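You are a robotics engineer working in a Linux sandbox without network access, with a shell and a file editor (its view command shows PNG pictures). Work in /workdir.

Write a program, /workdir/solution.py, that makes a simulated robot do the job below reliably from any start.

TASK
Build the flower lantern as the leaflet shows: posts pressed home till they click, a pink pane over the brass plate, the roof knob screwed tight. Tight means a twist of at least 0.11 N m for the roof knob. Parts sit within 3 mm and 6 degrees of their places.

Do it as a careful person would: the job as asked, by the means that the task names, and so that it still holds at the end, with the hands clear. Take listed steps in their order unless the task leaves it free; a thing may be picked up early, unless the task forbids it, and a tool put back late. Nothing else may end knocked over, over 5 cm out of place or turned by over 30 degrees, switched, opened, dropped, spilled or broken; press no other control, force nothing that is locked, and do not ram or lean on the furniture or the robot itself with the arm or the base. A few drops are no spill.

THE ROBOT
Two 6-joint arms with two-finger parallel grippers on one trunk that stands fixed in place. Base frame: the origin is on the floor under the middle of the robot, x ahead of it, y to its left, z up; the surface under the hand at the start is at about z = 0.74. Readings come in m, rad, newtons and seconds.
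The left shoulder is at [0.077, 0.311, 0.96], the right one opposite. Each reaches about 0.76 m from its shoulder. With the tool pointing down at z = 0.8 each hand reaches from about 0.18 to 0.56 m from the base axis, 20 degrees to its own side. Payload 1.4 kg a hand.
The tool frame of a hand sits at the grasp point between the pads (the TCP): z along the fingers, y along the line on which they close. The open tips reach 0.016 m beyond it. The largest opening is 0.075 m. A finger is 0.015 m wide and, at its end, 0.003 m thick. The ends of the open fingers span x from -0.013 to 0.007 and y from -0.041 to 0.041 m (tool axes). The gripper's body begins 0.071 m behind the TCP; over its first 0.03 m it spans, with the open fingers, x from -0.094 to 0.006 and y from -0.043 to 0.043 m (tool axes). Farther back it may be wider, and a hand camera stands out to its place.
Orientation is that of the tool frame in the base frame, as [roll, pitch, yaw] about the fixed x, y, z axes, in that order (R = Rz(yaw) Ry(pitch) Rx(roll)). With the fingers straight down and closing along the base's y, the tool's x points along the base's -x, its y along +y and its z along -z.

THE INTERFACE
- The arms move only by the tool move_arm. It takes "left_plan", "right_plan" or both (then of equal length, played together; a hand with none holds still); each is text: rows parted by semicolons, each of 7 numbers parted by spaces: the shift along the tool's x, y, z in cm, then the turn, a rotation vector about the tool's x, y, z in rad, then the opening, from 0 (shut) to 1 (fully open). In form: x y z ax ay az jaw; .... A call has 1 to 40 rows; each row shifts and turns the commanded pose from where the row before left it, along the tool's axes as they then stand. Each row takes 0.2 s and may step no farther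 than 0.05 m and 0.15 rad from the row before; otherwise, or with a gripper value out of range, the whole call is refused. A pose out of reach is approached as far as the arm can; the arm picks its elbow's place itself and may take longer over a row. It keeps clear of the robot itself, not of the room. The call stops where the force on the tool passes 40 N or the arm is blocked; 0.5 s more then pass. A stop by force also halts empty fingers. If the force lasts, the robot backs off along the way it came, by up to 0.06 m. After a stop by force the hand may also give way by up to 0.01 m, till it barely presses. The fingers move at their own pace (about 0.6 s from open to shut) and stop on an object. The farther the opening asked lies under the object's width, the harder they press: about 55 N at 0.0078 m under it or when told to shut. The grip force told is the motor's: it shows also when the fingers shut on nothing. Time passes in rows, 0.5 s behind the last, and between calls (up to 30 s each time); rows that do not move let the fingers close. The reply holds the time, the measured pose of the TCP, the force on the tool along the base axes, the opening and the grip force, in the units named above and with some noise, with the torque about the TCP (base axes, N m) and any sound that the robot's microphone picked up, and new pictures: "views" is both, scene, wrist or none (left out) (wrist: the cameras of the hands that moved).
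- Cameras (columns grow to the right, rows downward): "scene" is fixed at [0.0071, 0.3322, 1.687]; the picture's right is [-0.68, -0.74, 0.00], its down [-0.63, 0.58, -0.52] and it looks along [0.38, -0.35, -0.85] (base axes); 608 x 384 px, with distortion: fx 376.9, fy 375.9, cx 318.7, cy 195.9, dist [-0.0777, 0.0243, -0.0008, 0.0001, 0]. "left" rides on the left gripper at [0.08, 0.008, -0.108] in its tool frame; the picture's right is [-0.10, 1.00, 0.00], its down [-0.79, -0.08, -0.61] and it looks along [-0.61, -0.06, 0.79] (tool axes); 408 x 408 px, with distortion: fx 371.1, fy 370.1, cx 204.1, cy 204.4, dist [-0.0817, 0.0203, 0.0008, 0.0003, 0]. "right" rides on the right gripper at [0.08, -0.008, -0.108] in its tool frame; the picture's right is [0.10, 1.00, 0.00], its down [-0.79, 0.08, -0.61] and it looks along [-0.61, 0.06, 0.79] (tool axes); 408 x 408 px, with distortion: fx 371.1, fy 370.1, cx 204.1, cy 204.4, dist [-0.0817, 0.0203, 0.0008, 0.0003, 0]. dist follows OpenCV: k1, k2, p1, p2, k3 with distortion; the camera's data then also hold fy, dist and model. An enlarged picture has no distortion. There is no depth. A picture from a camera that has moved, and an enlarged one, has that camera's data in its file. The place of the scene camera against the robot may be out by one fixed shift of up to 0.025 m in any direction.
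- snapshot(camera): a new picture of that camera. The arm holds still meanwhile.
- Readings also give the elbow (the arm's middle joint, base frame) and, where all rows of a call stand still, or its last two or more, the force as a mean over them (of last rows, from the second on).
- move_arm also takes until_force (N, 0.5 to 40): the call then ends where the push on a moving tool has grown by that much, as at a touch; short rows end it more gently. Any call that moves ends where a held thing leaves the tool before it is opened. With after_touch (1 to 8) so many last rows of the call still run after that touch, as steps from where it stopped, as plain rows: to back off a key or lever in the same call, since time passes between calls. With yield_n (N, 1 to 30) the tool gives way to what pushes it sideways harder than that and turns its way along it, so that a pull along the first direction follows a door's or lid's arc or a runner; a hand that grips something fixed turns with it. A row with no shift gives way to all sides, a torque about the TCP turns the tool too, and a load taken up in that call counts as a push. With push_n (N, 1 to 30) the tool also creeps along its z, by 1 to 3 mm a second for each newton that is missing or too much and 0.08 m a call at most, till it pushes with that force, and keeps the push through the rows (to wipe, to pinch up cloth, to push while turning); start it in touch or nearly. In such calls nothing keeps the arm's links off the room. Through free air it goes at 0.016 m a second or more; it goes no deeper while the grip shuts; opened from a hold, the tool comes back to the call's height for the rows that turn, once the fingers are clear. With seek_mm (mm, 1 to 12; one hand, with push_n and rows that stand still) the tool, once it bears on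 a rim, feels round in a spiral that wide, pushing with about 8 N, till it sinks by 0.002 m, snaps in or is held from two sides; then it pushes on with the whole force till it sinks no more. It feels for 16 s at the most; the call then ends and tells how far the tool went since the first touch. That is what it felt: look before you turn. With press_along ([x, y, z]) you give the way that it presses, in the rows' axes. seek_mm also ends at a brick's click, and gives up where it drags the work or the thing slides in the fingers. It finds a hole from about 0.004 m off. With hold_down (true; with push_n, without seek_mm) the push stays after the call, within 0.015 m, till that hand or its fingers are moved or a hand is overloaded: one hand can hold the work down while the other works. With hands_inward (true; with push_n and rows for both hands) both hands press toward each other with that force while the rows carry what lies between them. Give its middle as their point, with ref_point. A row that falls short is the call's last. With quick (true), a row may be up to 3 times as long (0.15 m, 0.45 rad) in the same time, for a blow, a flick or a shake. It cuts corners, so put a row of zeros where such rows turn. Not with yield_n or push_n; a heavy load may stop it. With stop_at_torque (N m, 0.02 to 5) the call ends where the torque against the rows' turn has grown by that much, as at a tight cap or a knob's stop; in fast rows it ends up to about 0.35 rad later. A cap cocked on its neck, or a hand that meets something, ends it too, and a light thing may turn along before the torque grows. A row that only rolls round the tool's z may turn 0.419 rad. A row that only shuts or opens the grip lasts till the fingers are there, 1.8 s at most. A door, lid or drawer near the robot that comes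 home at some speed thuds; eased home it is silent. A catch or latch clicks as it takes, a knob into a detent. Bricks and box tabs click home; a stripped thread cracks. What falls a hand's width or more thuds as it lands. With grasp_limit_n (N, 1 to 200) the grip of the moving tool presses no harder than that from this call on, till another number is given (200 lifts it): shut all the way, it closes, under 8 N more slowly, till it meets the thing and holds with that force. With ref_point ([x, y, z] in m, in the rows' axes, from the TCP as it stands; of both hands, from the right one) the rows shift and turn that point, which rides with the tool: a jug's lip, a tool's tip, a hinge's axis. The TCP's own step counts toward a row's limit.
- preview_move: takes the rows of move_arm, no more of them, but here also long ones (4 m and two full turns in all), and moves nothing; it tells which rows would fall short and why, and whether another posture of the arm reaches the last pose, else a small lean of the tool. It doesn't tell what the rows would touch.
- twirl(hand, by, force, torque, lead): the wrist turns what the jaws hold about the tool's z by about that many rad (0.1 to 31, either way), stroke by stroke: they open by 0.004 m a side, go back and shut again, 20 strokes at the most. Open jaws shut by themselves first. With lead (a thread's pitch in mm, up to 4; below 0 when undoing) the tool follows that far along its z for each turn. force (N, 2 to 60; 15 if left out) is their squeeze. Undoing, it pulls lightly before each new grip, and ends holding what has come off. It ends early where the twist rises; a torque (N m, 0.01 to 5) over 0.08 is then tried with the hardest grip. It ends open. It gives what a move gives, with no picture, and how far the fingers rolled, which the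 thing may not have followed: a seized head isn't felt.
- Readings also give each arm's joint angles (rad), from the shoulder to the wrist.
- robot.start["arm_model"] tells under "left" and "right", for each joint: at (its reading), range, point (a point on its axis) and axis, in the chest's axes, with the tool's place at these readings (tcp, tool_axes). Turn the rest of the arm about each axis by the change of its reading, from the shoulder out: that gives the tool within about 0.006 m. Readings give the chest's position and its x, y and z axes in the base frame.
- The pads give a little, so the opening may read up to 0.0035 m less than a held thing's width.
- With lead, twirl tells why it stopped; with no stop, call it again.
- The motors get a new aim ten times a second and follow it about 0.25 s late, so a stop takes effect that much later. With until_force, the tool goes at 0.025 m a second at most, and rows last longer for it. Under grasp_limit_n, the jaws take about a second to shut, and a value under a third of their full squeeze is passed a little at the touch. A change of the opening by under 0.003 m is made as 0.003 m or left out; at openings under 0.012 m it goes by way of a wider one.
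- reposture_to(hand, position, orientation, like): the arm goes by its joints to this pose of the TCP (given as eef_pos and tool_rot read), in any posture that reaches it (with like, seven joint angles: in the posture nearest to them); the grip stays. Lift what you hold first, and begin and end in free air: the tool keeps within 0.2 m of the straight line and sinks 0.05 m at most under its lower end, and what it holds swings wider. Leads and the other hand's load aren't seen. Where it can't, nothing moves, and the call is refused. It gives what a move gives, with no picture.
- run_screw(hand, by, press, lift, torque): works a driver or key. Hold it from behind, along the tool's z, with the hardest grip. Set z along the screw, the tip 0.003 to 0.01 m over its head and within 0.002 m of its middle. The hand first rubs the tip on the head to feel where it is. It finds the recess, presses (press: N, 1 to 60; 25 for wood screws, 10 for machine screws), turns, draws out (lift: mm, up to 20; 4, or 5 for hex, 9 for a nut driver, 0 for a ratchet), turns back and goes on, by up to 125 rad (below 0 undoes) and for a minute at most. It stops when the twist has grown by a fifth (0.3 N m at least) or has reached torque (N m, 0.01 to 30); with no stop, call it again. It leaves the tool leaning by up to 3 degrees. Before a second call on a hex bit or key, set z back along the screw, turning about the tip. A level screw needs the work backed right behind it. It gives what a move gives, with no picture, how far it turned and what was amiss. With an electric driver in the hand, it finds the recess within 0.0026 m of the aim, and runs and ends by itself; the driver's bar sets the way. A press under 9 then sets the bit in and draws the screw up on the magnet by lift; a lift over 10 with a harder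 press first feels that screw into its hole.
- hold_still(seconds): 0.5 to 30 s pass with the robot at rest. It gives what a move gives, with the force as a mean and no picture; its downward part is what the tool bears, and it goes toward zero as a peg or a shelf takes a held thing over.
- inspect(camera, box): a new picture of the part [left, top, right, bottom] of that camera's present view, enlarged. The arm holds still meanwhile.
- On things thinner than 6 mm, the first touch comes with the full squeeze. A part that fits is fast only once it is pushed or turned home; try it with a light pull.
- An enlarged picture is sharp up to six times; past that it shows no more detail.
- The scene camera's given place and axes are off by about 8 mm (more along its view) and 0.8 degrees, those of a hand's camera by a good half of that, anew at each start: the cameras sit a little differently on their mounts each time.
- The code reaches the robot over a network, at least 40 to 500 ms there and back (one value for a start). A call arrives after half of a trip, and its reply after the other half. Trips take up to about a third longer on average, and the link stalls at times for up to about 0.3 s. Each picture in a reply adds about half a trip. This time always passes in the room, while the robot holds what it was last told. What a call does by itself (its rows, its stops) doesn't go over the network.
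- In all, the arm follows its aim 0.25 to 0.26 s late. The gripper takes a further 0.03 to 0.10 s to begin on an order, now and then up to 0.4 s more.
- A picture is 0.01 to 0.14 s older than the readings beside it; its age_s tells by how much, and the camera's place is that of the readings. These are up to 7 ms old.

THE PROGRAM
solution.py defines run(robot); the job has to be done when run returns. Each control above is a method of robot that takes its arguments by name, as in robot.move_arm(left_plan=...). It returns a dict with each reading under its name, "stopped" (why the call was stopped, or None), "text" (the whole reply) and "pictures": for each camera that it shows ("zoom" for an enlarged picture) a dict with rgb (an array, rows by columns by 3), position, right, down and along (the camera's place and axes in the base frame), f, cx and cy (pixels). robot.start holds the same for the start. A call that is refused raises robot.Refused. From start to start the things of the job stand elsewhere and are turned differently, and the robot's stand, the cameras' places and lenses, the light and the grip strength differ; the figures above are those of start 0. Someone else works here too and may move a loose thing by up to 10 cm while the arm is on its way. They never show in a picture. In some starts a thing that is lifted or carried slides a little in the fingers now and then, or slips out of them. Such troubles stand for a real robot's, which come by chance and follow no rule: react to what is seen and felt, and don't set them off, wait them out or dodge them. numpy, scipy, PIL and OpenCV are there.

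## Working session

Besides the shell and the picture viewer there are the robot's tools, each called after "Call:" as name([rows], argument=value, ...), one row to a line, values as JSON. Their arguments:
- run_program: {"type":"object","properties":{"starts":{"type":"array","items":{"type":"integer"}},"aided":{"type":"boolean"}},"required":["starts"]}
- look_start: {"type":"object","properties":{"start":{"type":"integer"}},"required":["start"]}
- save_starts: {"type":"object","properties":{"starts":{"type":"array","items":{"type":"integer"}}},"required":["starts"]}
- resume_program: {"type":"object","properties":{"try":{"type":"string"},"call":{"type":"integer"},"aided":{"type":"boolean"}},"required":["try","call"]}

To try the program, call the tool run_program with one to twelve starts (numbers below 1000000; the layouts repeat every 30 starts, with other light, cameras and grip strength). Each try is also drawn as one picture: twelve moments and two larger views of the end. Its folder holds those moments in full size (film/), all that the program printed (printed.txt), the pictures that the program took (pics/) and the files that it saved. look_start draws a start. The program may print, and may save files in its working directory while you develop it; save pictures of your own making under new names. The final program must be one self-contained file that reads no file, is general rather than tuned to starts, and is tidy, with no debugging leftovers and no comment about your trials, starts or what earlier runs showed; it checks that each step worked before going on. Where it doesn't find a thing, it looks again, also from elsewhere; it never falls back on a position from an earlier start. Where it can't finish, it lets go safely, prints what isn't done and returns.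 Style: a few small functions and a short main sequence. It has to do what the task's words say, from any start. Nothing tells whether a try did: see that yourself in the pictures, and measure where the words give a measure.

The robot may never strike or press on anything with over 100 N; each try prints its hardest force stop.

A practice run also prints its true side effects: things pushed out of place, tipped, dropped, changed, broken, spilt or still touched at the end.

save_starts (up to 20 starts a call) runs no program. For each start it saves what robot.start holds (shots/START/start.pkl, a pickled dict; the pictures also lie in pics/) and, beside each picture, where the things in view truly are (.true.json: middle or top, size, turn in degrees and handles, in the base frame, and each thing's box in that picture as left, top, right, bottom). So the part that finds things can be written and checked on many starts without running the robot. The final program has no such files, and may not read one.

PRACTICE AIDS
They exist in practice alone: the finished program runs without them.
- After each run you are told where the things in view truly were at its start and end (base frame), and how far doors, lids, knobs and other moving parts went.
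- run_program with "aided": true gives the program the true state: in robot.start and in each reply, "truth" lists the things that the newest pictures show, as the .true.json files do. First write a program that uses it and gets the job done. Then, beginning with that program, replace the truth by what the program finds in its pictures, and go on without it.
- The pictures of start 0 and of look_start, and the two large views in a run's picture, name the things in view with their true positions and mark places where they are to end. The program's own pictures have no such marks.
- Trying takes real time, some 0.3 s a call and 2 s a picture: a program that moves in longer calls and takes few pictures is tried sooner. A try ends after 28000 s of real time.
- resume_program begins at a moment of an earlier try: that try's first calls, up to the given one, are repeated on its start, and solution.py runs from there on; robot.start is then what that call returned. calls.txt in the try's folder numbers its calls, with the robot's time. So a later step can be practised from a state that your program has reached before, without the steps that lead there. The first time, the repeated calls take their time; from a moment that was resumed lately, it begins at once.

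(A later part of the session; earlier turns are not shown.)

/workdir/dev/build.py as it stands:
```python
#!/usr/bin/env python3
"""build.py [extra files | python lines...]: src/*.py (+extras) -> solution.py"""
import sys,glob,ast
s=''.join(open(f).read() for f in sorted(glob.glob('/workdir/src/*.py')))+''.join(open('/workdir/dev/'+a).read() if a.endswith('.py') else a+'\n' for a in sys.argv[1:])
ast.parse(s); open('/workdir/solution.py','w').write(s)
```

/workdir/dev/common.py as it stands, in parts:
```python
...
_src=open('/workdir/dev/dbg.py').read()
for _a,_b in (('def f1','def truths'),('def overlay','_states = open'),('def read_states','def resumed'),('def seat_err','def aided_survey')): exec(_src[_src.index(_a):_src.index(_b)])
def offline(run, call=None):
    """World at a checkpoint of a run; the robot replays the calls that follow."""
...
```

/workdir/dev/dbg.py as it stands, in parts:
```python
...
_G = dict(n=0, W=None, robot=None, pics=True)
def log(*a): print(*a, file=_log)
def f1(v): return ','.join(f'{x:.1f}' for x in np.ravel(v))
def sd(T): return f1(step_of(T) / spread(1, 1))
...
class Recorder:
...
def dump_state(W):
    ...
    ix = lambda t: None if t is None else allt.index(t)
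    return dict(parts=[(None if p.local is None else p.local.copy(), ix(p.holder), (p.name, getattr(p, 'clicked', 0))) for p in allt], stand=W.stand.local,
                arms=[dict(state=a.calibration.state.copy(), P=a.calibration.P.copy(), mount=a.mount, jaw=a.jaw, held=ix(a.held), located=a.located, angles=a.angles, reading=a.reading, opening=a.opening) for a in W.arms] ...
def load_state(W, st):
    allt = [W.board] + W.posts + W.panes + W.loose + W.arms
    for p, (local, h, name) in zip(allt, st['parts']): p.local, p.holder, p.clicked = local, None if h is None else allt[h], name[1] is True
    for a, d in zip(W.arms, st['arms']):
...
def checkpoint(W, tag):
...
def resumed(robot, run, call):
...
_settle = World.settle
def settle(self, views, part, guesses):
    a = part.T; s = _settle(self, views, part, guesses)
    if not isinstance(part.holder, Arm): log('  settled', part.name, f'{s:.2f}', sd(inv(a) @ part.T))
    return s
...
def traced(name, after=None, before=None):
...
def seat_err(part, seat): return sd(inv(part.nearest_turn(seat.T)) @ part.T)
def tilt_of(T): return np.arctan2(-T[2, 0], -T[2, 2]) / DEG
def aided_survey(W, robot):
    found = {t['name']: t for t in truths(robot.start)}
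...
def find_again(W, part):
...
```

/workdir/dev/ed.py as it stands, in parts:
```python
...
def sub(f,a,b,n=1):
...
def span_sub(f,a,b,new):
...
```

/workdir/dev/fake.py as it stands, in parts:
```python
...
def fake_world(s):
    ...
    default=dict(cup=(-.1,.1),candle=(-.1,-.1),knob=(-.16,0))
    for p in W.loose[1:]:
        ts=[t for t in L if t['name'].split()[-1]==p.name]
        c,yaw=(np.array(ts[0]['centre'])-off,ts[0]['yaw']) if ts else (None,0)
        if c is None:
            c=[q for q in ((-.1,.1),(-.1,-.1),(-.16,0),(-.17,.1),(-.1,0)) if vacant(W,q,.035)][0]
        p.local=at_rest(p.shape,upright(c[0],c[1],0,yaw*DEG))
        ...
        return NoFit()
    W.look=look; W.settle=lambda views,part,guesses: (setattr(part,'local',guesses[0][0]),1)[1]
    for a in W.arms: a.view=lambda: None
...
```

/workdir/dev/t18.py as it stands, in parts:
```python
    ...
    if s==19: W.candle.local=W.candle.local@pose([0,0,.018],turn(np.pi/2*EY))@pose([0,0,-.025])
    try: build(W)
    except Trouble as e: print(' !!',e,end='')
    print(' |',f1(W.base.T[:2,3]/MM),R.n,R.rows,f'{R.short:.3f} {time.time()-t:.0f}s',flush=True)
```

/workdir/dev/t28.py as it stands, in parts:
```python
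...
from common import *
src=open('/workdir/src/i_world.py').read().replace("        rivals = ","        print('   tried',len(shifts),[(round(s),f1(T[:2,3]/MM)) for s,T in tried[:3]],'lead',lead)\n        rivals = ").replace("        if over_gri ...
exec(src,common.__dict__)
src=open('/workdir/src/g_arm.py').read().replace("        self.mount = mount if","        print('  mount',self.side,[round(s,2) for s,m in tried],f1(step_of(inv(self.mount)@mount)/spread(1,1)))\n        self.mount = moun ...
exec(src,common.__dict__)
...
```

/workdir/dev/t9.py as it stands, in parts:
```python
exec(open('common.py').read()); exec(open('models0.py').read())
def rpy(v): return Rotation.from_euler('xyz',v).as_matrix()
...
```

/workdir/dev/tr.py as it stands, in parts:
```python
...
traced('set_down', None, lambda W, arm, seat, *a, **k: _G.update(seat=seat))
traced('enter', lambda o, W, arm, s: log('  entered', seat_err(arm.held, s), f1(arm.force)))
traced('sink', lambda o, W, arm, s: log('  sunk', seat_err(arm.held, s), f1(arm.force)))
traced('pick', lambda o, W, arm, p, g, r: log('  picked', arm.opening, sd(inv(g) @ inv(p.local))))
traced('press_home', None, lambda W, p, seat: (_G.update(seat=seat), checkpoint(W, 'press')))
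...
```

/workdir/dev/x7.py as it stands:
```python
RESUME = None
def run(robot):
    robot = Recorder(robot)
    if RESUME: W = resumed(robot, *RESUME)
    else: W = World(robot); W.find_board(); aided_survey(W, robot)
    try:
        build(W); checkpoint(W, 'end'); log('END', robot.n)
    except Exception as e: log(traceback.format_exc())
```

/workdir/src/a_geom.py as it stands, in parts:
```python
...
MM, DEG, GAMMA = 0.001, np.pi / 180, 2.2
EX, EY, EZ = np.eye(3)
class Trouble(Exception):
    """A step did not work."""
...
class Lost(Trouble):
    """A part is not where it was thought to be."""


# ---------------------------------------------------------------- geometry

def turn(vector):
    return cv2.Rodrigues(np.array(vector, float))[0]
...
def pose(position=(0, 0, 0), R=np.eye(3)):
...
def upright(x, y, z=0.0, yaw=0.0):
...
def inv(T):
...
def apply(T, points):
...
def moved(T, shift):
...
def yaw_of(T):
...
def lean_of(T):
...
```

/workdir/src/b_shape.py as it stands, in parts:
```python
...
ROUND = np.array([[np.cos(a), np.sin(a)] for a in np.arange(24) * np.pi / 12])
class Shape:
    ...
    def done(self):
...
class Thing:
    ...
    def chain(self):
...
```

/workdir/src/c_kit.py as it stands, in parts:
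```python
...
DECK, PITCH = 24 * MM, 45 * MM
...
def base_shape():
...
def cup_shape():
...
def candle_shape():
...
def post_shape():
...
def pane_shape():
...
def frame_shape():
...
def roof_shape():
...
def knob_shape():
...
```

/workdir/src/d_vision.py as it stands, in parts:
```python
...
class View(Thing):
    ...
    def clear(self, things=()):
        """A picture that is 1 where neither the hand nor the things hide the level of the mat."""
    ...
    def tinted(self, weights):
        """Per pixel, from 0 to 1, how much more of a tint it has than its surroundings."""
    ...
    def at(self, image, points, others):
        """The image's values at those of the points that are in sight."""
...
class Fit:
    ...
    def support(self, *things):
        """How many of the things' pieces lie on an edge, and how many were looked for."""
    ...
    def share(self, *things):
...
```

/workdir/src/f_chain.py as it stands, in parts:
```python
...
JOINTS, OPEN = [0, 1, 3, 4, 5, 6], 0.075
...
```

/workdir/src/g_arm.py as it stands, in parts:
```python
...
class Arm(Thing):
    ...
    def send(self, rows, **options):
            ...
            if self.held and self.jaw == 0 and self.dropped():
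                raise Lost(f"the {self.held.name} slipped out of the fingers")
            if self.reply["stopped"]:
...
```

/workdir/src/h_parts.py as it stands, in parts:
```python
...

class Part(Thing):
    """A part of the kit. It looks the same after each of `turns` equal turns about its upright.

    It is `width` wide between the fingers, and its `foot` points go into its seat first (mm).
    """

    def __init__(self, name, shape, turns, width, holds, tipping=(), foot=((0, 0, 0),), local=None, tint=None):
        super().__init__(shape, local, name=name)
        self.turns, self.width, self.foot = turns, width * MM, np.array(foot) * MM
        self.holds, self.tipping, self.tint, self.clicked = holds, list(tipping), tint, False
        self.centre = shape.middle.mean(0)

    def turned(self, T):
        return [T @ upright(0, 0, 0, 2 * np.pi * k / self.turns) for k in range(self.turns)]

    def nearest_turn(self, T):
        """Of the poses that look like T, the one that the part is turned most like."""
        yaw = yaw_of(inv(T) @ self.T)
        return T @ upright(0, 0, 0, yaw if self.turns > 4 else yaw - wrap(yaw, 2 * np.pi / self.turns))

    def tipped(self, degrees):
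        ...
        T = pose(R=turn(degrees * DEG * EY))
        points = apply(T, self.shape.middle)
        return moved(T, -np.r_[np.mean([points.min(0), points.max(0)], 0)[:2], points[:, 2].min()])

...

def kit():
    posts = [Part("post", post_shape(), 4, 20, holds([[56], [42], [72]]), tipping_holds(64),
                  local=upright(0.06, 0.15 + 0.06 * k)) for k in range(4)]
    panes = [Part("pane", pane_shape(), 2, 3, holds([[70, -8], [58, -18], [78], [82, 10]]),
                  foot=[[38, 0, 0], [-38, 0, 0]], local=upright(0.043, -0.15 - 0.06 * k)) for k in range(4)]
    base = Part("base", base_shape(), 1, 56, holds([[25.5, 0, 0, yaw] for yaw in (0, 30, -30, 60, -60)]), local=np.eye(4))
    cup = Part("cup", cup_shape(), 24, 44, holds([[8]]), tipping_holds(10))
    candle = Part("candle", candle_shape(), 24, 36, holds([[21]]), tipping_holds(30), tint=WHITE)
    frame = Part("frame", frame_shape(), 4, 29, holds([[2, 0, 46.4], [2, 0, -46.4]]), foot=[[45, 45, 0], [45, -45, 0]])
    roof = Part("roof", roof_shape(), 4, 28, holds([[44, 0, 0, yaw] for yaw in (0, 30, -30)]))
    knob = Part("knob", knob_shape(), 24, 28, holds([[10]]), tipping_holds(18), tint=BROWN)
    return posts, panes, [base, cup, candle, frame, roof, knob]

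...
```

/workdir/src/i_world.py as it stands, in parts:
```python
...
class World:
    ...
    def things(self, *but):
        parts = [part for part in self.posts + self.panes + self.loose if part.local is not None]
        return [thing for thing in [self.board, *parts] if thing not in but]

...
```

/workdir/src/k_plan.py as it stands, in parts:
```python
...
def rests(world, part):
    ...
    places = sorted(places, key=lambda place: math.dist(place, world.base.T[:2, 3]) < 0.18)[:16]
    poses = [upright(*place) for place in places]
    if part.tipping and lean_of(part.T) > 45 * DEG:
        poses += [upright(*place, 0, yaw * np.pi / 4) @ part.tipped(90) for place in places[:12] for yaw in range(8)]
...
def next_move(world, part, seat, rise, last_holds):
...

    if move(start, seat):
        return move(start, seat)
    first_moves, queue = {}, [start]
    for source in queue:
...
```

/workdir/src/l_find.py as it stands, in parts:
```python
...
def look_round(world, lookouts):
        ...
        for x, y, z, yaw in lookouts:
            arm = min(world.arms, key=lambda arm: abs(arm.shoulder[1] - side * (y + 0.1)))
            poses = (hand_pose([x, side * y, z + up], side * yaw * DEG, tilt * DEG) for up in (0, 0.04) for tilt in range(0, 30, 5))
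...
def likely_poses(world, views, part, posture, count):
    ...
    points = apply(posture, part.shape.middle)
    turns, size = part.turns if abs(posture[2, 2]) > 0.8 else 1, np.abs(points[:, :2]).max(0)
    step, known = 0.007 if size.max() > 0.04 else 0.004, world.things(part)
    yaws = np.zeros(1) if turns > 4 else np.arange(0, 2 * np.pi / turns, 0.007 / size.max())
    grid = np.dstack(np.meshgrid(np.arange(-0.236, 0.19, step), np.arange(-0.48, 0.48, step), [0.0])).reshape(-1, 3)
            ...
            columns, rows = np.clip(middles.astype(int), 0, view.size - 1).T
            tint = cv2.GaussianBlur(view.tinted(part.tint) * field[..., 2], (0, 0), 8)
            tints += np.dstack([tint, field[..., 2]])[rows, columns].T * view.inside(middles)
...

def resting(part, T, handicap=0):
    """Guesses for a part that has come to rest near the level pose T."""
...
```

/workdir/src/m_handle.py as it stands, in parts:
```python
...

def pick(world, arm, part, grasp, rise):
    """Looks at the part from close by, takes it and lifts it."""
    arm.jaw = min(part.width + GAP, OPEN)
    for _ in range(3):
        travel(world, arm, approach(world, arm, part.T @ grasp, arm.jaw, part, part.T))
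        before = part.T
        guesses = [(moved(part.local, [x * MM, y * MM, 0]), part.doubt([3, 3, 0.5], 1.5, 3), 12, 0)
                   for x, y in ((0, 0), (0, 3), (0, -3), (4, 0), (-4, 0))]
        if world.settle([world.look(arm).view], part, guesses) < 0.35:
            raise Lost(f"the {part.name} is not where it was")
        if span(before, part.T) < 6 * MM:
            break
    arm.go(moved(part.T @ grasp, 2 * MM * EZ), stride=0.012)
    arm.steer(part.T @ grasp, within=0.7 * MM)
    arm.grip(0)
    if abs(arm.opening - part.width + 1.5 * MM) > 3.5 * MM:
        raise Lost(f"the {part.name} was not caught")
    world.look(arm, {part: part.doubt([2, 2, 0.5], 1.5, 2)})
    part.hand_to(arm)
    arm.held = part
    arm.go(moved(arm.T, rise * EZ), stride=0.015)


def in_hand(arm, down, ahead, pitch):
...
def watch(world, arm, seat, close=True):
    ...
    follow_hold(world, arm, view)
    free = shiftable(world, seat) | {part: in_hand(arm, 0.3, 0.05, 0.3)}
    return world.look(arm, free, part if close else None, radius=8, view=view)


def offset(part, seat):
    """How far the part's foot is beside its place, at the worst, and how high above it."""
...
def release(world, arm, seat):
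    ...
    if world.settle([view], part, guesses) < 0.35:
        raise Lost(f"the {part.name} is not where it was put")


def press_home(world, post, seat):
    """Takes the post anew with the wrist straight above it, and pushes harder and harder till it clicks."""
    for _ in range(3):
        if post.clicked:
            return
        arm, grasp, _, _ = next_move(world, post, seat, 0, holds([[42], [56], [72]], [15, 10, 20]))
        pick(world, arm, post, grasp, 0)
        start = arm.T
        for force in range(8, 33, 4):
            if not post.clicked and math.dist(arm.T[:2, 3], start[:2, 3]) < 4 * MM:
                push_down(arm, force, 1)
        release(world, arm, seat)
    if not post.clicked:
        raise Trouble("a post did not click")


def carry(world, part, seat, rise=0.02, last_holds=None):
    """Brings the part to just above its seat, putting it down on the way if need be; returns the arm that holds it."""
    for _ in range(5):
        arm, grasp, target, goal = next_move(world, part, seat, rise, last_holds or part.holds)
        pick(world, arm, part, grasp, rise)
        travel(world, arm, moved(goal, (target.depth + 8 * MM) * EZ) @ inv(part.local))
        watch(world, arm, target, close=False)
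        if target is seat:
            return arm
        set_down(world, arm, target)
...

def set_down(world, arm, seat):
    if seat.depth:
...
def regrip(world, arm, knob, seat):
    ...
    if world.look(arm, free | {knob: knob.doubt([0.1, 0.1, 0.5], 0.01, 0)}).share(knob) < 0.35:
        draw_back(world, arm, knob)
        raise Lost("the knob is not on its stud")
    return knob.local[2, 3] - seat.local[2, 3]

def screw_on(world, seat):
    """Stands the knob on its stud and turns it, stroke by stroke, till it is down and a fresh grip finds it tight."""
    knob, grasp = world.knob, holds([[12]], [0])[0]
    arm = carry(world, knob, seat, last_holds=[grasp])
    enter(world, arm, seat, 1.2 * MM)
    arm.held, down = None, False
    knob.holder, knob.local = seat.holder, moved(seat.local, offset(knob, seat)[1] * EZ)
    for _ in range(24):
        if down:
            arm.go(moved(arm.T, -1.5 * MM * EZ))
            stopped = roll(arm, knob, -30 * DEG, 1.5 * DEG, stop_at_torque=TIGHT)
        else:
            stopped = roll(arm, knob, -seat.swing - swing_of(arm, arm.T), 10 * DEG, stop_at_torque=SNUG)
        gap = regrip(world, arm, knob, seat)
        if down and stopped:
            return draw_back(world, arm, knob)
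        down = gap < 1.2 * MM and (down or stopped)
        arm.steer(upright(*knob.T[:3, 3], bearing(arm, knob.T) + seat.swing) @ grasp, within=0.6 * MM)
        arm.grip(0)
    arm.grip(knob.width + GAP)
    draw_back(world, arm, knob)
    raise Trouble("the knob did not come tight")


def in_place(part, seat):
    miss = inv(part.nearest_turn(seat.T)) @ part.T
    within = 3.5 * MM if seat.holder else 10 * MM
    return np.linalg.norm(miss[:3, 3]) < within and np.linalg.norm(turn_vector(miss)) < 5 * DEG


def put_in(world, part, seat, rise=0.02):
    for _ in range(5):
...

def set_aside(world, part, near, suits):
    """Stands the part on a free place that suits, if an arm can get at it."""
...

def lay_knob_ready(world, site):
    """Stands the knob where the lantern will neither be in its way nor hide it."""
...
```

```bash
cd /workdir/dev; cp -r ../src /tmp/src_before_top; python3 - <<'EOF'
from ed import *
sub('a_geom.py','''    """A part is not where it was thought to be."""
''','''    """A part is not where it was thought to be."""

    def __init__(self, part, how):
        super().__init__(f"the {part.name} {how}")
        self.part = part
''')
sub('g_arm.py','Lost(f"the {self.held.name} slipped out of the fingers")','Lost(self.held, "slipped out of the fingers")')
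span_sub('h_parts.py','class Part(Thing):','    def turned(','''class Part(Thing):
    """A part of the kit. It looks the same after each of `turns` equal turns about its upright.

    Its body is `width` wide between the fingers and `height` high; its `foot` points go into its seat first (mm).
    `tips` maps the angles at which it can rest tipped over to how much better it must fit them than upright.
    """

    def __init__(self, name, shape, turns, width, height, holds, tips=(), foot=((0, 0, 0),), local=None, tint=None):
        super().__init__(shape, local, name=name)
        self.turns, self.width, self.centre, self.foot = turns, width * MM, height / 2 * MM * EZ, np.array(foot) * MM
        self.holds, self.tips, self.tint = holds, dict(tips), tint
        self.tipping = tipping_holds(0.5 * height + min(0.09 * height, 9)) if tips else []
        self.clicked = self.found_again = False

''')
sub('h_parts.py','''        points = apply(T, self.shape.middle)
        return moved(T, -np.r_[np.mean([points.min(0), points.max(0)], 0)[:2], points[:, 2].min()])''','''        return moved(T, -np.r_[apply(T, self.centre)[:2], apply(T, self.shape.middle)[:, 2].min()])''')
span_sub('h_parts.py','def kit():','    return posts, panes','''def kit():
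    posts = [Part("post", post_shape(), 4, 20, 110, holds([[56], [42], [72]]), tipping_holds(64), {90: 0.05},
                  local=upright(0.06, 0.15 + 0.06 * k)) for k in range(4)]
    panes = [Part("pane", pane_shape(), 2, 3, 98, holds([[70, -8], [58, -18], [78], [82, 10]]),
                  foot=[[38, 0, 0], [-38, 0, 0]], local=upright(0.043, -0.15 - 0.06 * k)) for k in range(4)]
    base = Part("base", base_shape(), 1, 56, 24, holds([[25.5, 0, 0, yaw] for yaw in (0, 30, -30, 60, -60)]), local=np.eye(4))
    cup = Part("cup", cup_shape(), 24, 44, 20, holds([[8]]), tipping_holds(10), {90: 0.15, 180: 0.25})
    candle = Part("candle", candle_shape(), 24, 36, 44, holds([[21]]), tipping_holds(30), {90: 0.05}, tint=WHITE)
    frame = Part("frame", frame_shape(), 4, 29, 11, holds([[2, 0, 46.4], [2, 0, -46.4]]), foot=[[45, 45, 0], [45, -45, 0]])
    roof = Part("roof", roof_shape(), 4, 28, 62, holds([[44, 0, 0, yaw] for yaw in (0, 30, -30)]))
    knob = Part("knob", knob_shape(), 24, 28, 28, holds([[10]]), tipping_holds(18), {90: 0.15, 180: 0.06}, tint=BROWN)
''')
sub('h_parts.py','''height, holds, tips=(), foot=((0, 0, 0),), local=None, tint=None):''','''height, holds, tipping=(), tips=(), foot=((0, 0, 0),), local=None,
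                 tint=None):''')
sub('h_parts.py','''        self.holds, self.tips, self.tint = holds, dict(tips), tint
        self.tipping = tipping_holds(0.5 * height + min(0.09 * height, 9)) if tips else []
''','''        self.holds, self.tipping, self.tips, self.tint = holds, list(tipping), dict(tips), tint
''')
sub('i_world.py','''        parts = [part for part in self.posts + self.panes + self.loose if part.local is not None]
''','''        parts = [part for part in self.posts + self.panes + self.loose if all(node.local is not None for node in part.chain())]
''')
sub('k_plan.py','''    if move(start, seat):
        return move(start, seat)
''','''    if part.holder in arms:
        for target in [seat, *stops]:
            goal = stance(world, part.holder, part, target, inv(part.local))
            if goal is not None:
                return part.holder, inv(part.local), target, goal
    elif move(start, seat):
        return move(start, seat)
''')
sub('k_plan.py','first_moves, queue = {}, [start]','first_moves, queue = {}, [] if part.holder in arms else [start]')
sub('l_find.py','arm = min(world.arms, key=lambda arm: abs(arm.shoulder[1] - side * (y + 0.1)))','arm = min(world.arms, key=lambda arm: (bool(arm.held), abs(arm.shoulder[1] - side * (y + 0.1))))')
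sub('l_find.py','''    turns, size = part.turns if abs(posture[2, 2]) > 0.8 else 1, np''','''    turns, size = max(part.turns, 4) if abs(posture[2, 2]) > 0.8 else 1, np''')
sub('l_find.py','np.arange(0, 2 * np.pi / turns, 0.007 / size.max())','np.arange(-np.pi / turns, np.pi / turns, 0.007 / size.max())')
sub('l_find.py','view.tinted(part.tint) * field[..., 2]','view.tinted(part.tint) * view.clear([world.room, *known])')
span_sub('l_find.py','def resting(',None,'''def resting(part, T, radius, handicap):
    """Guesses for a part that has come to rest near the level pose T."""
    part.local = T
    shifts = [(0 * EX, 2.5 * radius), (0 * EX, radius), *(([x, y, 0], radius) for x, y in 6 * MM * ROUND[::4])]
    return [(at_rest(part.shape, moved(T, shift)), part.doubt([4, 4, 1], 3, 5), radius, handicap) for shift, radius in shifts]


def postures(part, radius):
    """Guesses for every way in which a loose part may rest where it is, if one could be mistaken for another."""
    (x, y, _), axis = apply(part.T, part.centre), part.T[:3, 2]
    if part.holder or not part.tips or part.centre[2] > 0.02 and axis[2] > 0.7:
        return []
    yaws = np.arctan2(axis[1], axis[0]) + np.arange(12) * np.pi / 6
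    return [guess for tip, handicap in ({0: 0} | part.tips).items() for yaw in (yaws if tip == 90 else [0])
            for guess in resting(part, upright(x, y, 0, yaw) @ part.tipped(tip), radius, handicap)]


def locate(world, views, part, seats):
    """Gives the part the pose that the pictures bear out best, on one of the seats or anywhere else.

    Returns its lead over the best pose elsewhere.
    """
    tried = []
    for seat in seats:
        part.holder, part.local = seat.holder, seat.local
        guesses = [(moved(seat.local, rise * EZ), part.doubt(2, 2, 3), 6, 0) for rise in np.arange(0, seat.depth + MM, 4 * MM)]
        tried.append((0.7 + world.settle(views, part, guesses), part.T, seat.holder))
    for tip in (0, 90) if part.tips and part.centre[2] > 0.02 else (0,):
        part.holder = part.local = None
        if not any(score > 1.35 for score, _, _ in tried):
            for score, T in likely_poses(world, views, part, part.tipped(tip), 8 if tip else 4):
                tried.append((score + world.settle(views, part, resting(part, T, 4, part.tips.get(tip, 0))), part.T, None))
    best, part.local, holder = max(tried, key=lambda entry: entry[0])
    rivals = [score for score, T, _ in tried if math.dist(apply(T, part.centre), apply(part.T, part.centre)) > 0.03]
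    part.hand_to(holder)
    if guesses := postures(part, 4):
        world.settle(views, part, guesses)
    return best - max([0.75, *rivals])


def search(world, sought):
    """Looks round, from more places if need be, till it has found the parts, given with the seats they may be on."""
    views = []
    for lookouts, lead in ((LOOKOUTS, 0.22), (MORE_LOOKOUTS, 0.08)):
        views += look_round(world, lookouts)
        sought = {part: seats for part, seats in sought.items() if locate(world, views, part, seats) < lead}
        if not sought:
            return views
    raise Trouble("not found: " + ", ".join(part.name for part in sought))


def showing(world, views, tint, part, points):
    """How much of the tint the views show at those points of the part (mm)."""
    points = apply(part.T, np.array(points) * MM)
    return np.concatenate([[0], *(view.at(view.tinted(tint), points, world.things()) for view in views)]).mean()


def survey(world):
    """Finds the parts, and sorts the panes so that the pink ones go over the brass plate and across from it."""
    world.find_board()
    loose = (world.roof, world.frame, world.candle, world.cup, world.knob)
    views = search(world, {world.base: [Seat(world.base.T)]} | {part: [] for part in loose})
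    faces = [[x, y, z] for x in (-28, 28) for y in (-2, 2) for z in (40, 60, 80)]
    pink = sorted(world.panes, key=lambda pane: showing(world, views, PINK, pane, faces))[2:]
    plate = np.array([[-66.5, y, z] for y in (-12, 0, 12) for z in (9, 15)])
    brass = [showing(world, views, BRASS, world.base, plate @ turn(k * np.pi / 2 * EZ)) for k in range(4)]
    pairs = [[pane for pane in world.panes if (pane in pink) == wanted] for wanted in (True, False)]
    if max(brass[1::2]) > max(0.3, *brass[::2]):
        pairs.reverse()
    world.panes = [pane for pair in zip(*pairs) for pane in pair]
''')
span_sub('m_handle.py','def pick(','    arm.go(moved(part.T @ grasp, 2 * MM','''def pick(world, arm, part, grasp, rise):
    """Looks at the part from close by, takes it and lifts it, unless it turns out to lie otherwise than planned."""
    arm.jaw, planned = min(part.width + GAP, OPEN), part.T
    for _ in range(3):
        way_in = approach(world, arm, part.T @ grasp, arm.jaw, part, part.T)
        if way_in is None:
            return False
        travel(world, arm, way_in)
        view, before = world.look(arm).view, part.T
        guesses = postures(part, 10) or [(moved(part.local, [x * MM, y * MM, 0]), part.doubt([3, 3, 0.5], 1.5, 3), 12, 0)
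                                         for x, y in ((0, 0), (0, 3), (0, -3), (4, 0), (-4, 0))]
        if world.settle([view], part, guesses) < (0.3 if part.found_again else 0.5):
            part.local = inv(part.holder.T) @ before if part.holder else before
            raise Lost(part, "is not where it was")
        if lean_of(inv(planned) @ part.T) > 20 * DEG:
            return False
        part.local = part.local @ upright(0, 0, 0, yaw_of(inv(part.T) @ planned) * (part.turns > 4))
        if span(before, part.T) < 6 * MM:
            break
''')
sub('m_handle.py','Lost(f"the {part.name} was not caught")','Lost(part, "was not caught")')
sub('m_handle.py','''    arm.go(moved(arm.T, rise * EZ), stride=0.015)
''','''    arm.go(moved(arm.T, rise * EZ), stride=0.015)
    return True
''')
sub('m_handle.py','Lost(f"the {part.name} is not where it was put")','Lost(part, "is not where it was put")')
sub('m_handle.py','Lost("the knob is not on its stud")','Lost(knob, "is not on its stud")')
sub('m_handle.py','''        draw_back(world, arm, knob)
        raise Lost(knob''','''        raise Lost(knob''')
sub('m_handle.py','''    free = shiftable(world, seat) | {part: in_hand(arm, 0.3, 0.05, 0.3)}
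    return world.look(arm, free, part if close else None, radius=8, view=view)
''','''    free = shiftable(world, seat) | {part: in_hand(arm, 0.3, 0.05, 0.3)}
    fit = world.look(arm, free, part if close else None, radius=8, view=view)
    if seat.holder and fit.support(world.base)[1] > 40 and fit.share(world.base) < (0.15 if world.base.found_again else 0.3):
        raise Lost(world.base, "is not where it was")
''')
span_sub('m_handle.py','def press_home(','def set_down(','''def press_home(world, post, seat):
    """Takes the post anew with the wrist straight above it, and pushes harder and harder till it clicks."""
    arm, grasp, _, _ = next_move(world, post, seat, 0, holds([[42], [56], [72]], [15, 10, 20]))
    if arm.held or pick(world, arm, post, grasp, 0):
        start = arm.T
        for force in range(8, 33, 4):
            if not post.clicked and math.dist(arm.T[:2, 3], start[:2, 3]) < 4 * MM:
                push_down(arm, force, 1)
        release(world, arm, seat)


def carry(world, part, seat, rise=0.02, last_holds=None):
    """Brings the part to just above its seat, putting it down on the way if need be; returns the arm that holds it."""
    for _ in range(7):
        arm, grasp, target, goal = next_move(world, part, seat, rise, last_holds or part.holds)
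        if arm.held or pick(world, arm, part, grasp, rise):
            travel(world, arm, moved(goal, (target.depth + 8 * MM) * EZ) @ inv(part.local))
            watch(world, arm, target, close=False)
            if target is seat:
                return arm
            set_down(world, arm, target)
    raise Trouble(f"the {part.name} could not be brought to its place")


''')
span_sub('m_handle.py','def screw_on(','def in_place(','''def screw_on(world, seat):
    """Stands the knob on its stud and turns it, stroke by stroke, till it is down and a fresh grip finds it tight."""
    knob, grasp, down = world.knob, holds([[12]], [0])[0], False
    if knob.holder is seat.holder:
        arm = next_move(world, knob, seat, 0, [grasp])[0]
        if not pick(world, arm, knob, inv(knob.T) @ upright(*knob.T[:3, 3], bearing(arm, knob.T) + seat.swing) @ grasp, 0):
            return
    else:
        arm = carry(world, knob, seat, last_holds=[grasp])
        enter(world, arm, seat, 1.2 * MM)
    arm.held, knob.holder, knob.local = None, seat.holder, moved(seat.local, offset(knob, seat)[1] * EZ)
    for _ in range(16):
        if down:
            arm.go(moved(arm.T, -1.5 * MM * EZ))
            stopped = roll(arm, knob, -30 * DEG, 1.5 * DEG, stop_at_torque=TIGHT)
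        else:
            stopped = roll(arm, knob, -seat.swing - swing_of(arm, arm.T), 10 * DEG, stop_at_torque=SNUG)
        gap = regrip(world, arm, knob, seat)
        knob.clicked, down = down and stopped, gap < 1.2 * MM and (down or stopped)
        if knob.clicked:
            break
        arm.steer(upright(*knob.T[:3, 3], bearing(arm, knob.T) + seat.swing) @ grasp, within=0.6 * MM)
        arm.grip(0)
    arm.grip(knob.width + GAP)
    draw_back(world, arm, knob)


''')
span_sub('m_handle.py','def put_in(','def set_aside(','''def find_again(world, part, seats):
    """Draws the hand back from where the part was, and looks for it: there, on the seats, and all round."""
    arm = min(world.arms, key=lambda arm: math.dist(arm.T[:3, 3], part.T[:3, 3]))
    seats = seats if arm.held is part else [Seat(part.local, part.holder), *seats]
    if arm.held in (part, None):
        arm.held = None
        part.hand_to(None)
        arm.grip(max(part.width + GAP, arm.jaw))
        draw_back(world, arm, part)
    if part is not world.base and part not in world.posts + world.panes:
        part.local = None
    search(world, {part: seats})
    part.found_again = True


def insist(world, part, seat, done, attempt):
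    """Makes the attempt till the step is done, finding again whatever goes missing."""
    origin = Seat(part.local, part.holder)
    for _ in range(6):
        try:
            if done():
                return
            attempt()
        except Lost as lost:
            print(f"Looking round, as {lost}.")
            find_again(world, lost.part, [seat, origin] if lost.part is part else [])
    if not done():
        raise Trouble(f"the {part.name} is not fast in its place")


def put_in(world, part, seat, rise=0.02):
    insist(world, part, seat, lambda: part.holder not in world.arms and in_place(part, seat),
           lambda: set_down(world, carry(world, part, seat, rise), seat))


''')
span_sub('m_handle.py','def lay_knob_ready(',None,'')
s=open('/workdir/src/m_handle.py').read().rstrip('\n')+'\n'; open('/workdir/src/m_handle.py','w').write(s)
open('/workdir/src/n_job.py','w').write('''

# ---------------------------------------------------------------- the job

def lay_knob_ready(world, site):
    """Stands the knob where the lantern will neither be in its way nor hide it."""
    def suits(place):
        return abs(place[1] - site[1]) > 0.15 and place[0] < -0.04

    if not (suits(world.knob.T[:2, 3]) and lean_of(world.knob.T) < 20 * DEG):
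        set_aside(world, world.knob, site - [0, 0.2], suits)


def fit_cup_and_candle(world):
    put_in(world, world.cup, Seat(upright(0, 0, DECK), world.base, 6))
    put_in(world, world.candle, Seat(upright(0, 0, 4 * MM), world.cup, 16))


def bring_base_near(world):
    seat = choose_site(world)
    site = seat.T[:2, 3]
    for part in (world.roof, world.frame):
        if not vacant(world, site, 0.078, world.things(part)):
            set_aside(world, part, part.T[:2, 3], lambda place: np.abs(place - site).max() > 0.17)
    lay_knob_ready(world, site)
    put_in(world, world.base, seat, rise=0.012)
    lay_knob_ready(world, site)


def fit_posts(world):
    for post, (x, y) in zip(world.posts, [(1, -1), (1, 1), (-1, -1), (-1, 1)]):
        seat = Seat(upright(x * PITCH, y * PITCH, 14 * MM), world.base, 10)
        put_in(world, post, seat, rise=0.025)
        insist(world, post, seat, lambda: post.clicked, lambda: press_home(world, post, seat))


def fit_panes(world):
    for pane, (x, y) in zip(world.panes, [(1, 0), (0, 1), (-1, 0), (0, -1)]):
        put_in(world, pane, Seat(upright(x * PITCH, y * PITCH, DECK, x * np.pi / 2), world.base, 98), rise=0.03)


def fit_frame_and_roof(world):
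    lay_knob_ready(world, world.base.T[:2, 3])
    put_in(world, world.frame, Seat(upright(0, 0, 124 * MM), world.base, 8))
    put_in(world, world.roof, Seat(upright(0, 0, 4 * MM), world.frame, 7))


def fit_knob(world):
    seat = Seat(upright(0, 0, 61.6 * MM), world.roof, 8.4, swing=95 * DEG)
    insist(world, world.knob, seat, lambda: world.knob.clicked, lambda: screw_on(world, seat))


def stand_clear(world, arm):
    """Puts down what the hand still holds, and takes it out of the way."""
    if arm.held:
        with suppress(Trouble):
            set_aside(world, arm.held, arm.T[:2, 3], lambda place: True)
    if part := arm.held:
        arm.go(moved(arm.T, -arm.T[2, 3] * EZ), until_force=8)
        let_go(arm)
        draw_back(world, arm, part)
    if arm.located:
        arm.go(*route(world, arm, arm.calibration.robot_on_board @ arm.home))


STEPS = {"finding the parts": survey, "cup and candle": fit_cup_and_candle, "setting the base near": bring_base_near,
         "posts": fit_posts, "panes": fit_panes, "frame and roof": fit_frame_and_roof, "knob": fit_knob}


def run(robot):
    world, left = World(robot), list(STEPS)
    try:
        for name, step in STEPS.items():
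            step(world)
            left.remove(name)
        print("The lantern is built.")
    except (Trouble, robot.Refused) as trouble:
        print(f"Stopped, as {trouble}. Not done: {', '.join(left)}.")
    for arm in sorted(world.arms, key=lambda arm: not arm.held):
        with suppress(Trouble, robot.Refused):
            stand_clear(world, arm)
''')
EOF
sed -i 's/\.clicked/.fast/g; s/self.fast = self.found_again/self.fast = self.found_again/' ../src/*.py; grep -n '\.fast' ../src/*.py | cut -c1-140
```

```text
../src/g_arm.py:59:                self.held.fast = True
../src/h_parts.py:39:        self.fast = self.found_again = False
../src/m_handle.py:108:        if above < -way_in or part.fast:
../src/m_handle.py:126:        elif part.fast or height < 4 * MM and pressing(arm):
../src/m_handle.py:171:            if not post.fast and math.dist(arm.T[:2, 3], start[:2, 3]) < 4 * MM:
../src/m_handle.py:237:        knob.fast, down = down and stopped, gap < 1.2 * MM and (down or stopped)
../src/m_handle.py:238:        if knob.fast:
../src/n_job.py:34:        insist(world, post, seat, lambda: post.fast, lambda: press_home(world, post, seat))
../src/n_job.py:50:    insist(world, world.knob, seat, lambda: world.knob.fast, lambda: screw_on(world, seat))
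```

```bash
cd /workdir/dev; python3 - <<'EOF'
from ed import *
sub('h_parts.py','''    def nearest_turn(self, T):
        """Of the poses that look like T, the one that the part is turned most like."""
        yaw = yaw_of(inv(T) @ self.T)
''','''    def nearest_turn(self, T, like=None):
        """Of the poses that look like T, the one that is turned most like the part, or like another pose."""
        yaw = yaw_of(inv(T) @ (self.T if like is None else like))
''')
sub('m_handle.py','''        part.local = part.local @ upright(0, 0, 0, yaw_of(inv(part.T) @ planned) * (part.turns > 4))
''','''        part.local = part.local if part.holder else part.nearest_turn(part.T, planned)
''')
sub('m_handle.py','''    if part is not world.base and part not in world.posts + world.panes:
        part.local = None
''','')
sub('l_find.py','(0.7 + world.settle(views, part, guesses)','(0.5 + world.settle(views, part, guesses)')
sub('k_plan.py','''    poses = [upright(*place) for place in places]
''','''    poses = [upright(*place) for place in places if part not in world.panes]
''')
span_sub('dbg.py','def aided_survey(',None,'')
sub('dbg.py',"getattr(p, 'clicked', 0)","getattr(p, 'fast', 0)")
sub('dbg.py',"p.holder, p.clicked =","p.holder, p.fast =")
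sub('dbg.py',"a = part.T; s = _settle(self, views, part, guesses)\n    if not isinstance(part.holder, Arm): log('  settled', part.name, f'{s:.2f}', sd(inv(a) @ part.T))",
 "a = part.T; s = _settle(self, views, part, guesses)\n    if not isinstance(part.holder, Arm) and len(views) == 1: log('  settled', part.name, f'{s:.2f}', sd(inv(a) @ part.T))")
sub('common.py',"('def seat_err','def aided_survey')","('def seat_err','def tilt_of')")
sub('common.py',"def offline(","def tilt_of(T): return np.arctan2(-T[2, 0], -T[2, 2]) / DEG\ndef offline(")
sub('tr.py',"lambda o, W, arm, s: log('  entered'","lambda o, W, arm, s, *a: log('  entered'")
sub('tr.py',"log('  picked', arm.opening","log('  picked', o, arm.opening")
open('tr.py','a').write('''traced('locate', lambda o, W, views, p, seats: log('  located', p.name, f'lead {o:.2f}', len(views), 'on', getattr(p.holder, 'name', None), f1(apply(p.T, p.centre) / MM), 'lean', f1(lean_of(p.T) / DEG), 'yaw', f1(yaw_of(p.T) / DEG)))
traced('showing', lambda o, W, v, t, p, *a: log('  showing', p.name, f'{o:.2f}'))
traced('find_again', None, lambda W, p, seats: log('  FIND', p.name, 'c', _G['robot'].n, repr(sys.exc_info()[1])))
traced('regrip', lambda o, W, arm, k, s: log('  gap', f1(o / MM), 'roof', f1(yaw_of(W.roof.local) / DEG), 'base', sd(W.base.T)))
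traced('roll', lambda o, arm, k, a, *r, **kw: kw and log('  rolled', f1(a / DEG), o, arm.reply[arm.side + '_moment'], f1(arm.force)))
''')
open('x7.py','w').write('''RESUME = None
def _wrap(name, fn):
    def step(W):
        log('#####', name, 'c', _G['robot'].n, 'cpu', round(time.process_time()), 'real', round(time.time() - _T0))
        try: fn(W)
        except BaseException: log(traceback.format_exc()); raise
        checkpoint(W, name)
    return step
STEPS = {name: _wrap(name, fn) for name, fn in STEPS.items()}
_run, _T0 = run, time.time()
def run(robot):
    global World
    robot = Recorder(robot)
    if RESUME:
        W = resumed(robot, *RESUME[:2]); World = lambda robot: W
        for name in list(STEPS)[:RESUME[2]]: del STEPS[name]
    _run(robot); log('END c', robot.n, 'cpu', round(time.process_time()), 'real', round(time.time() - _T0))
''')
sub('fake.py',"    for p in W.loose[1:]:\n","    if s==2: default=dict(candle=(-.177,.051),knob=(-.212,-.196))\n    for p in W.loose[1:]:\n")
sub('fake.py',"        if c is None:\n","        if s==2 and p.name in default: c=default[p.name]\n        if c is None:\n")
sub('fake.py',"W.look=look;","W.look=look; common.postures=lambda *a: [];")
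sub('t18.py',"    try: build(W)\n","    try:\n        for f in list(STEPS.values())[1:]: f(W)\n        for a in W.arms: stand_clear(W,a)\n")
EOF
timeout 500 python3 t18.py 2 23
```

```text
2 cup:l10 cand:l10 roof:l40 knob:r10 base:l-0 post:l40 post:l20 post:l20 post:l10 pane:r20 pane:r10 pane:r10 pane:r10 fram:l20 roof:l30 | -125.0,-234.3 213 1063 0.000 18s
23 cup:r-0 cand:l30 base:r10 post:r40 post:l20 post:l20 post:l10 pane:r10 pane:r10 pane:r10 pane:r10 fram:l20 roof:r10 knob:r-0 | -125.0,-34.3 274 2069 0.000 18s
```

```bash
cd /workdir/dev; sed -i 's/held\.fast/held.clicked/; s/part\.fast/part.clicked/; s/post\.fast/post.clicked/; s/knob\.fast/knob.tight/g; s/self.fast = self.found_again/self.clicked = self.tight = self.found_again/' ../src/*.py; sed -i "s/getattr(p, 'fast', 0)/getattr(p, 'clicked', 0)/; s/p.holder, p.fast =/p.holder, p.clicked =/" dbg.py; grep -n 'fast' ../src/*.py; ./build.py dbg.py tr.py x7.py; python3 -m pyflakes ../solution.py 2>&1 | head
```

```text
../src/m_handle.py:277:        raise Trouble(f"the {part.name} is not fast in its place")
python3.13: No module named pyflakes
```

Call:
run_program(starts=[61,66], aided=true)

```text
start 61: the program ran to its end; ended at 1030 s after 649 calls; force stops 0; side effects: none; picture: runs/035_start61/film.png
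truly, at the start (base frame, m): candle cup middle [0.607, -0.073, 0.756], turned -61.0 degrees; battery candle middle [0.328, -0.216, 0.778], turned -164.0 degrees; flower pane middle [0.536, -0.252, 0.797], turned 0.0 degrees; flower pane middle [0.536, -0.312, 0.797], turned 0.0 degrees; flower pane middle [0.536, -0.372, 0.797], turned 0.0 degrees; top frame middle [0.361, 0.099, 0.753], turned -159.0 degrees; lantern roof middle [0.368, -0.341, 0.783], turned -84.0 degrees; lantern post middle [0.553, 0.23, 0.807], turned -90.0 degrees; lantern post middle [0.553, 0.17, 0.807], turned -90.0 degrees; lantern post middle [0.553, 0.11, 0.807], turned -90.0 degrees; lantern post middle [0.553, 0.05, 0.807], turned -90.0 degrees; roof knob middle [0.313, -0.092, 0.762], turned -133.0 degrees; work board middle [0.448, -0.1, 0.753], turned -90.0 degrees; lantern base middle [0.493, -0.1, 0.763], turned -90.0 degrees; lantern leaflet middle [0.759, -0.18, 0.873], turned -93.0 degrees
truly, at the end (base frame, m): flower pane middle [0.369, -0.064, 0.821], turned 0.0 degrees; flower pane middle [0.324, -0.109, 0.821], turned 90.0 degrees; top frame middle [0.368, -0.108, 0.878], turned 179.0 degrees; lantern roof middle [0.368, -0.108, 0.911], turned -93.0 degrees; lantern post middle [0.323, -0.063, 0.821], turned 179.0 degrees; lantern post middle [0.323, -0.153, 0.821], turned 180.0 degrees; lantern post middle [0.413, -0.063, 0.821], turned -180.0 degrees; lantern post middle [0.413, -0.153, 0.821], turned 180.0 degrees; roof knob middle [0.368, -0.108, 0.952], turned 29.0 degrees; lantern base middle [0.368, -0.108, 0.763], turned -90.0 degrees; work board middle [0.448, -0.1, 0.753], turned -90.0 degrees
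The lantern is built.

start 66: the program ran to its end; ended at 1069 s after 682 calls; force stops 0; side effects: none; picture: runs/035_start66/film.png
truly, at the start (base frame, m): candle cup middle [0.379, -0.097, 0.758], turned 136.0 degrees; battery candle middle [0.262, 0.27, 0.778], turned -67.0 degrees; flower pane middle [0.486, -0.102, 0.797], turned 0.0 degrees; flower pane middle [0.486, -0.162, 0.797], turned 0.0 degrees; flower pane middle [0.486, -0.282, 0.797], turned 0.0 degrees; flower pane middle [0.486, -0.222, 0.797], turned 0.0 degrees; top frame middle [0.329, 0.414, 0.753], turned -8.0 degrees; lantern roof middle [0.28, -0.24, 0.783], turned -6.0 degrees; lantern post middle [0.503, 0.38, 0.807], turned -90.0 degrees; lantern post middle [0.503, 0.32, 0.807], turned -90.0 degrees; lantern post middle [0.503, 0.26, 0.807], turned -90.0 degrees; lantern post middle [0.503, 0.2, 0.807], turned -90.0 degrees; roof knob middle [0.298, -0.069, 0.762], turned 174.0 degrees; lantern base middle [0.443, 0.05, 0.763], turned -90.0 degrees; work board middle [0.398, 0.05, 0.753], turned -90.0 degrees; lantern leaflet middle [0.695, 0.069, 0.873], turned -85.0 degrees
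truly, at the end (base frame, m): flower pane middle [0.365, -0.052, 0.821], turned 89.0 degrees; flower pane middle [0.321, -0.007, 0.821], turned -1.0 degrees; flower pane middle [0.275, -0.051, 0.821], turned 89.0 degrees; top frame middle [0.32, -0.052, 0.878], turned -91.0 degrees; lantern roof middle [0.32, -0.052, 0.911], turned -3.0 degrees; lantern post middle [0.275, -0.006, 0.821], turned 179.0 degrees; lantern post middle [0.274, -0.096, 0.821], turned 179.0 degrees; lantern post middle [0.365, -0.008, 0.821], turned 180.0 degrees; lantern post middle [0.364, -0.098, 0.821], turned 179.0 degrees; roof knob middle [0.32, -0.052, 0.952], turned 22.0 degrees; lantern base middle [0.32, -0.052, 0.763], turned -91.0 degrees
Looking round, as the base slipped out of the fingers.
The lantern is built.
```

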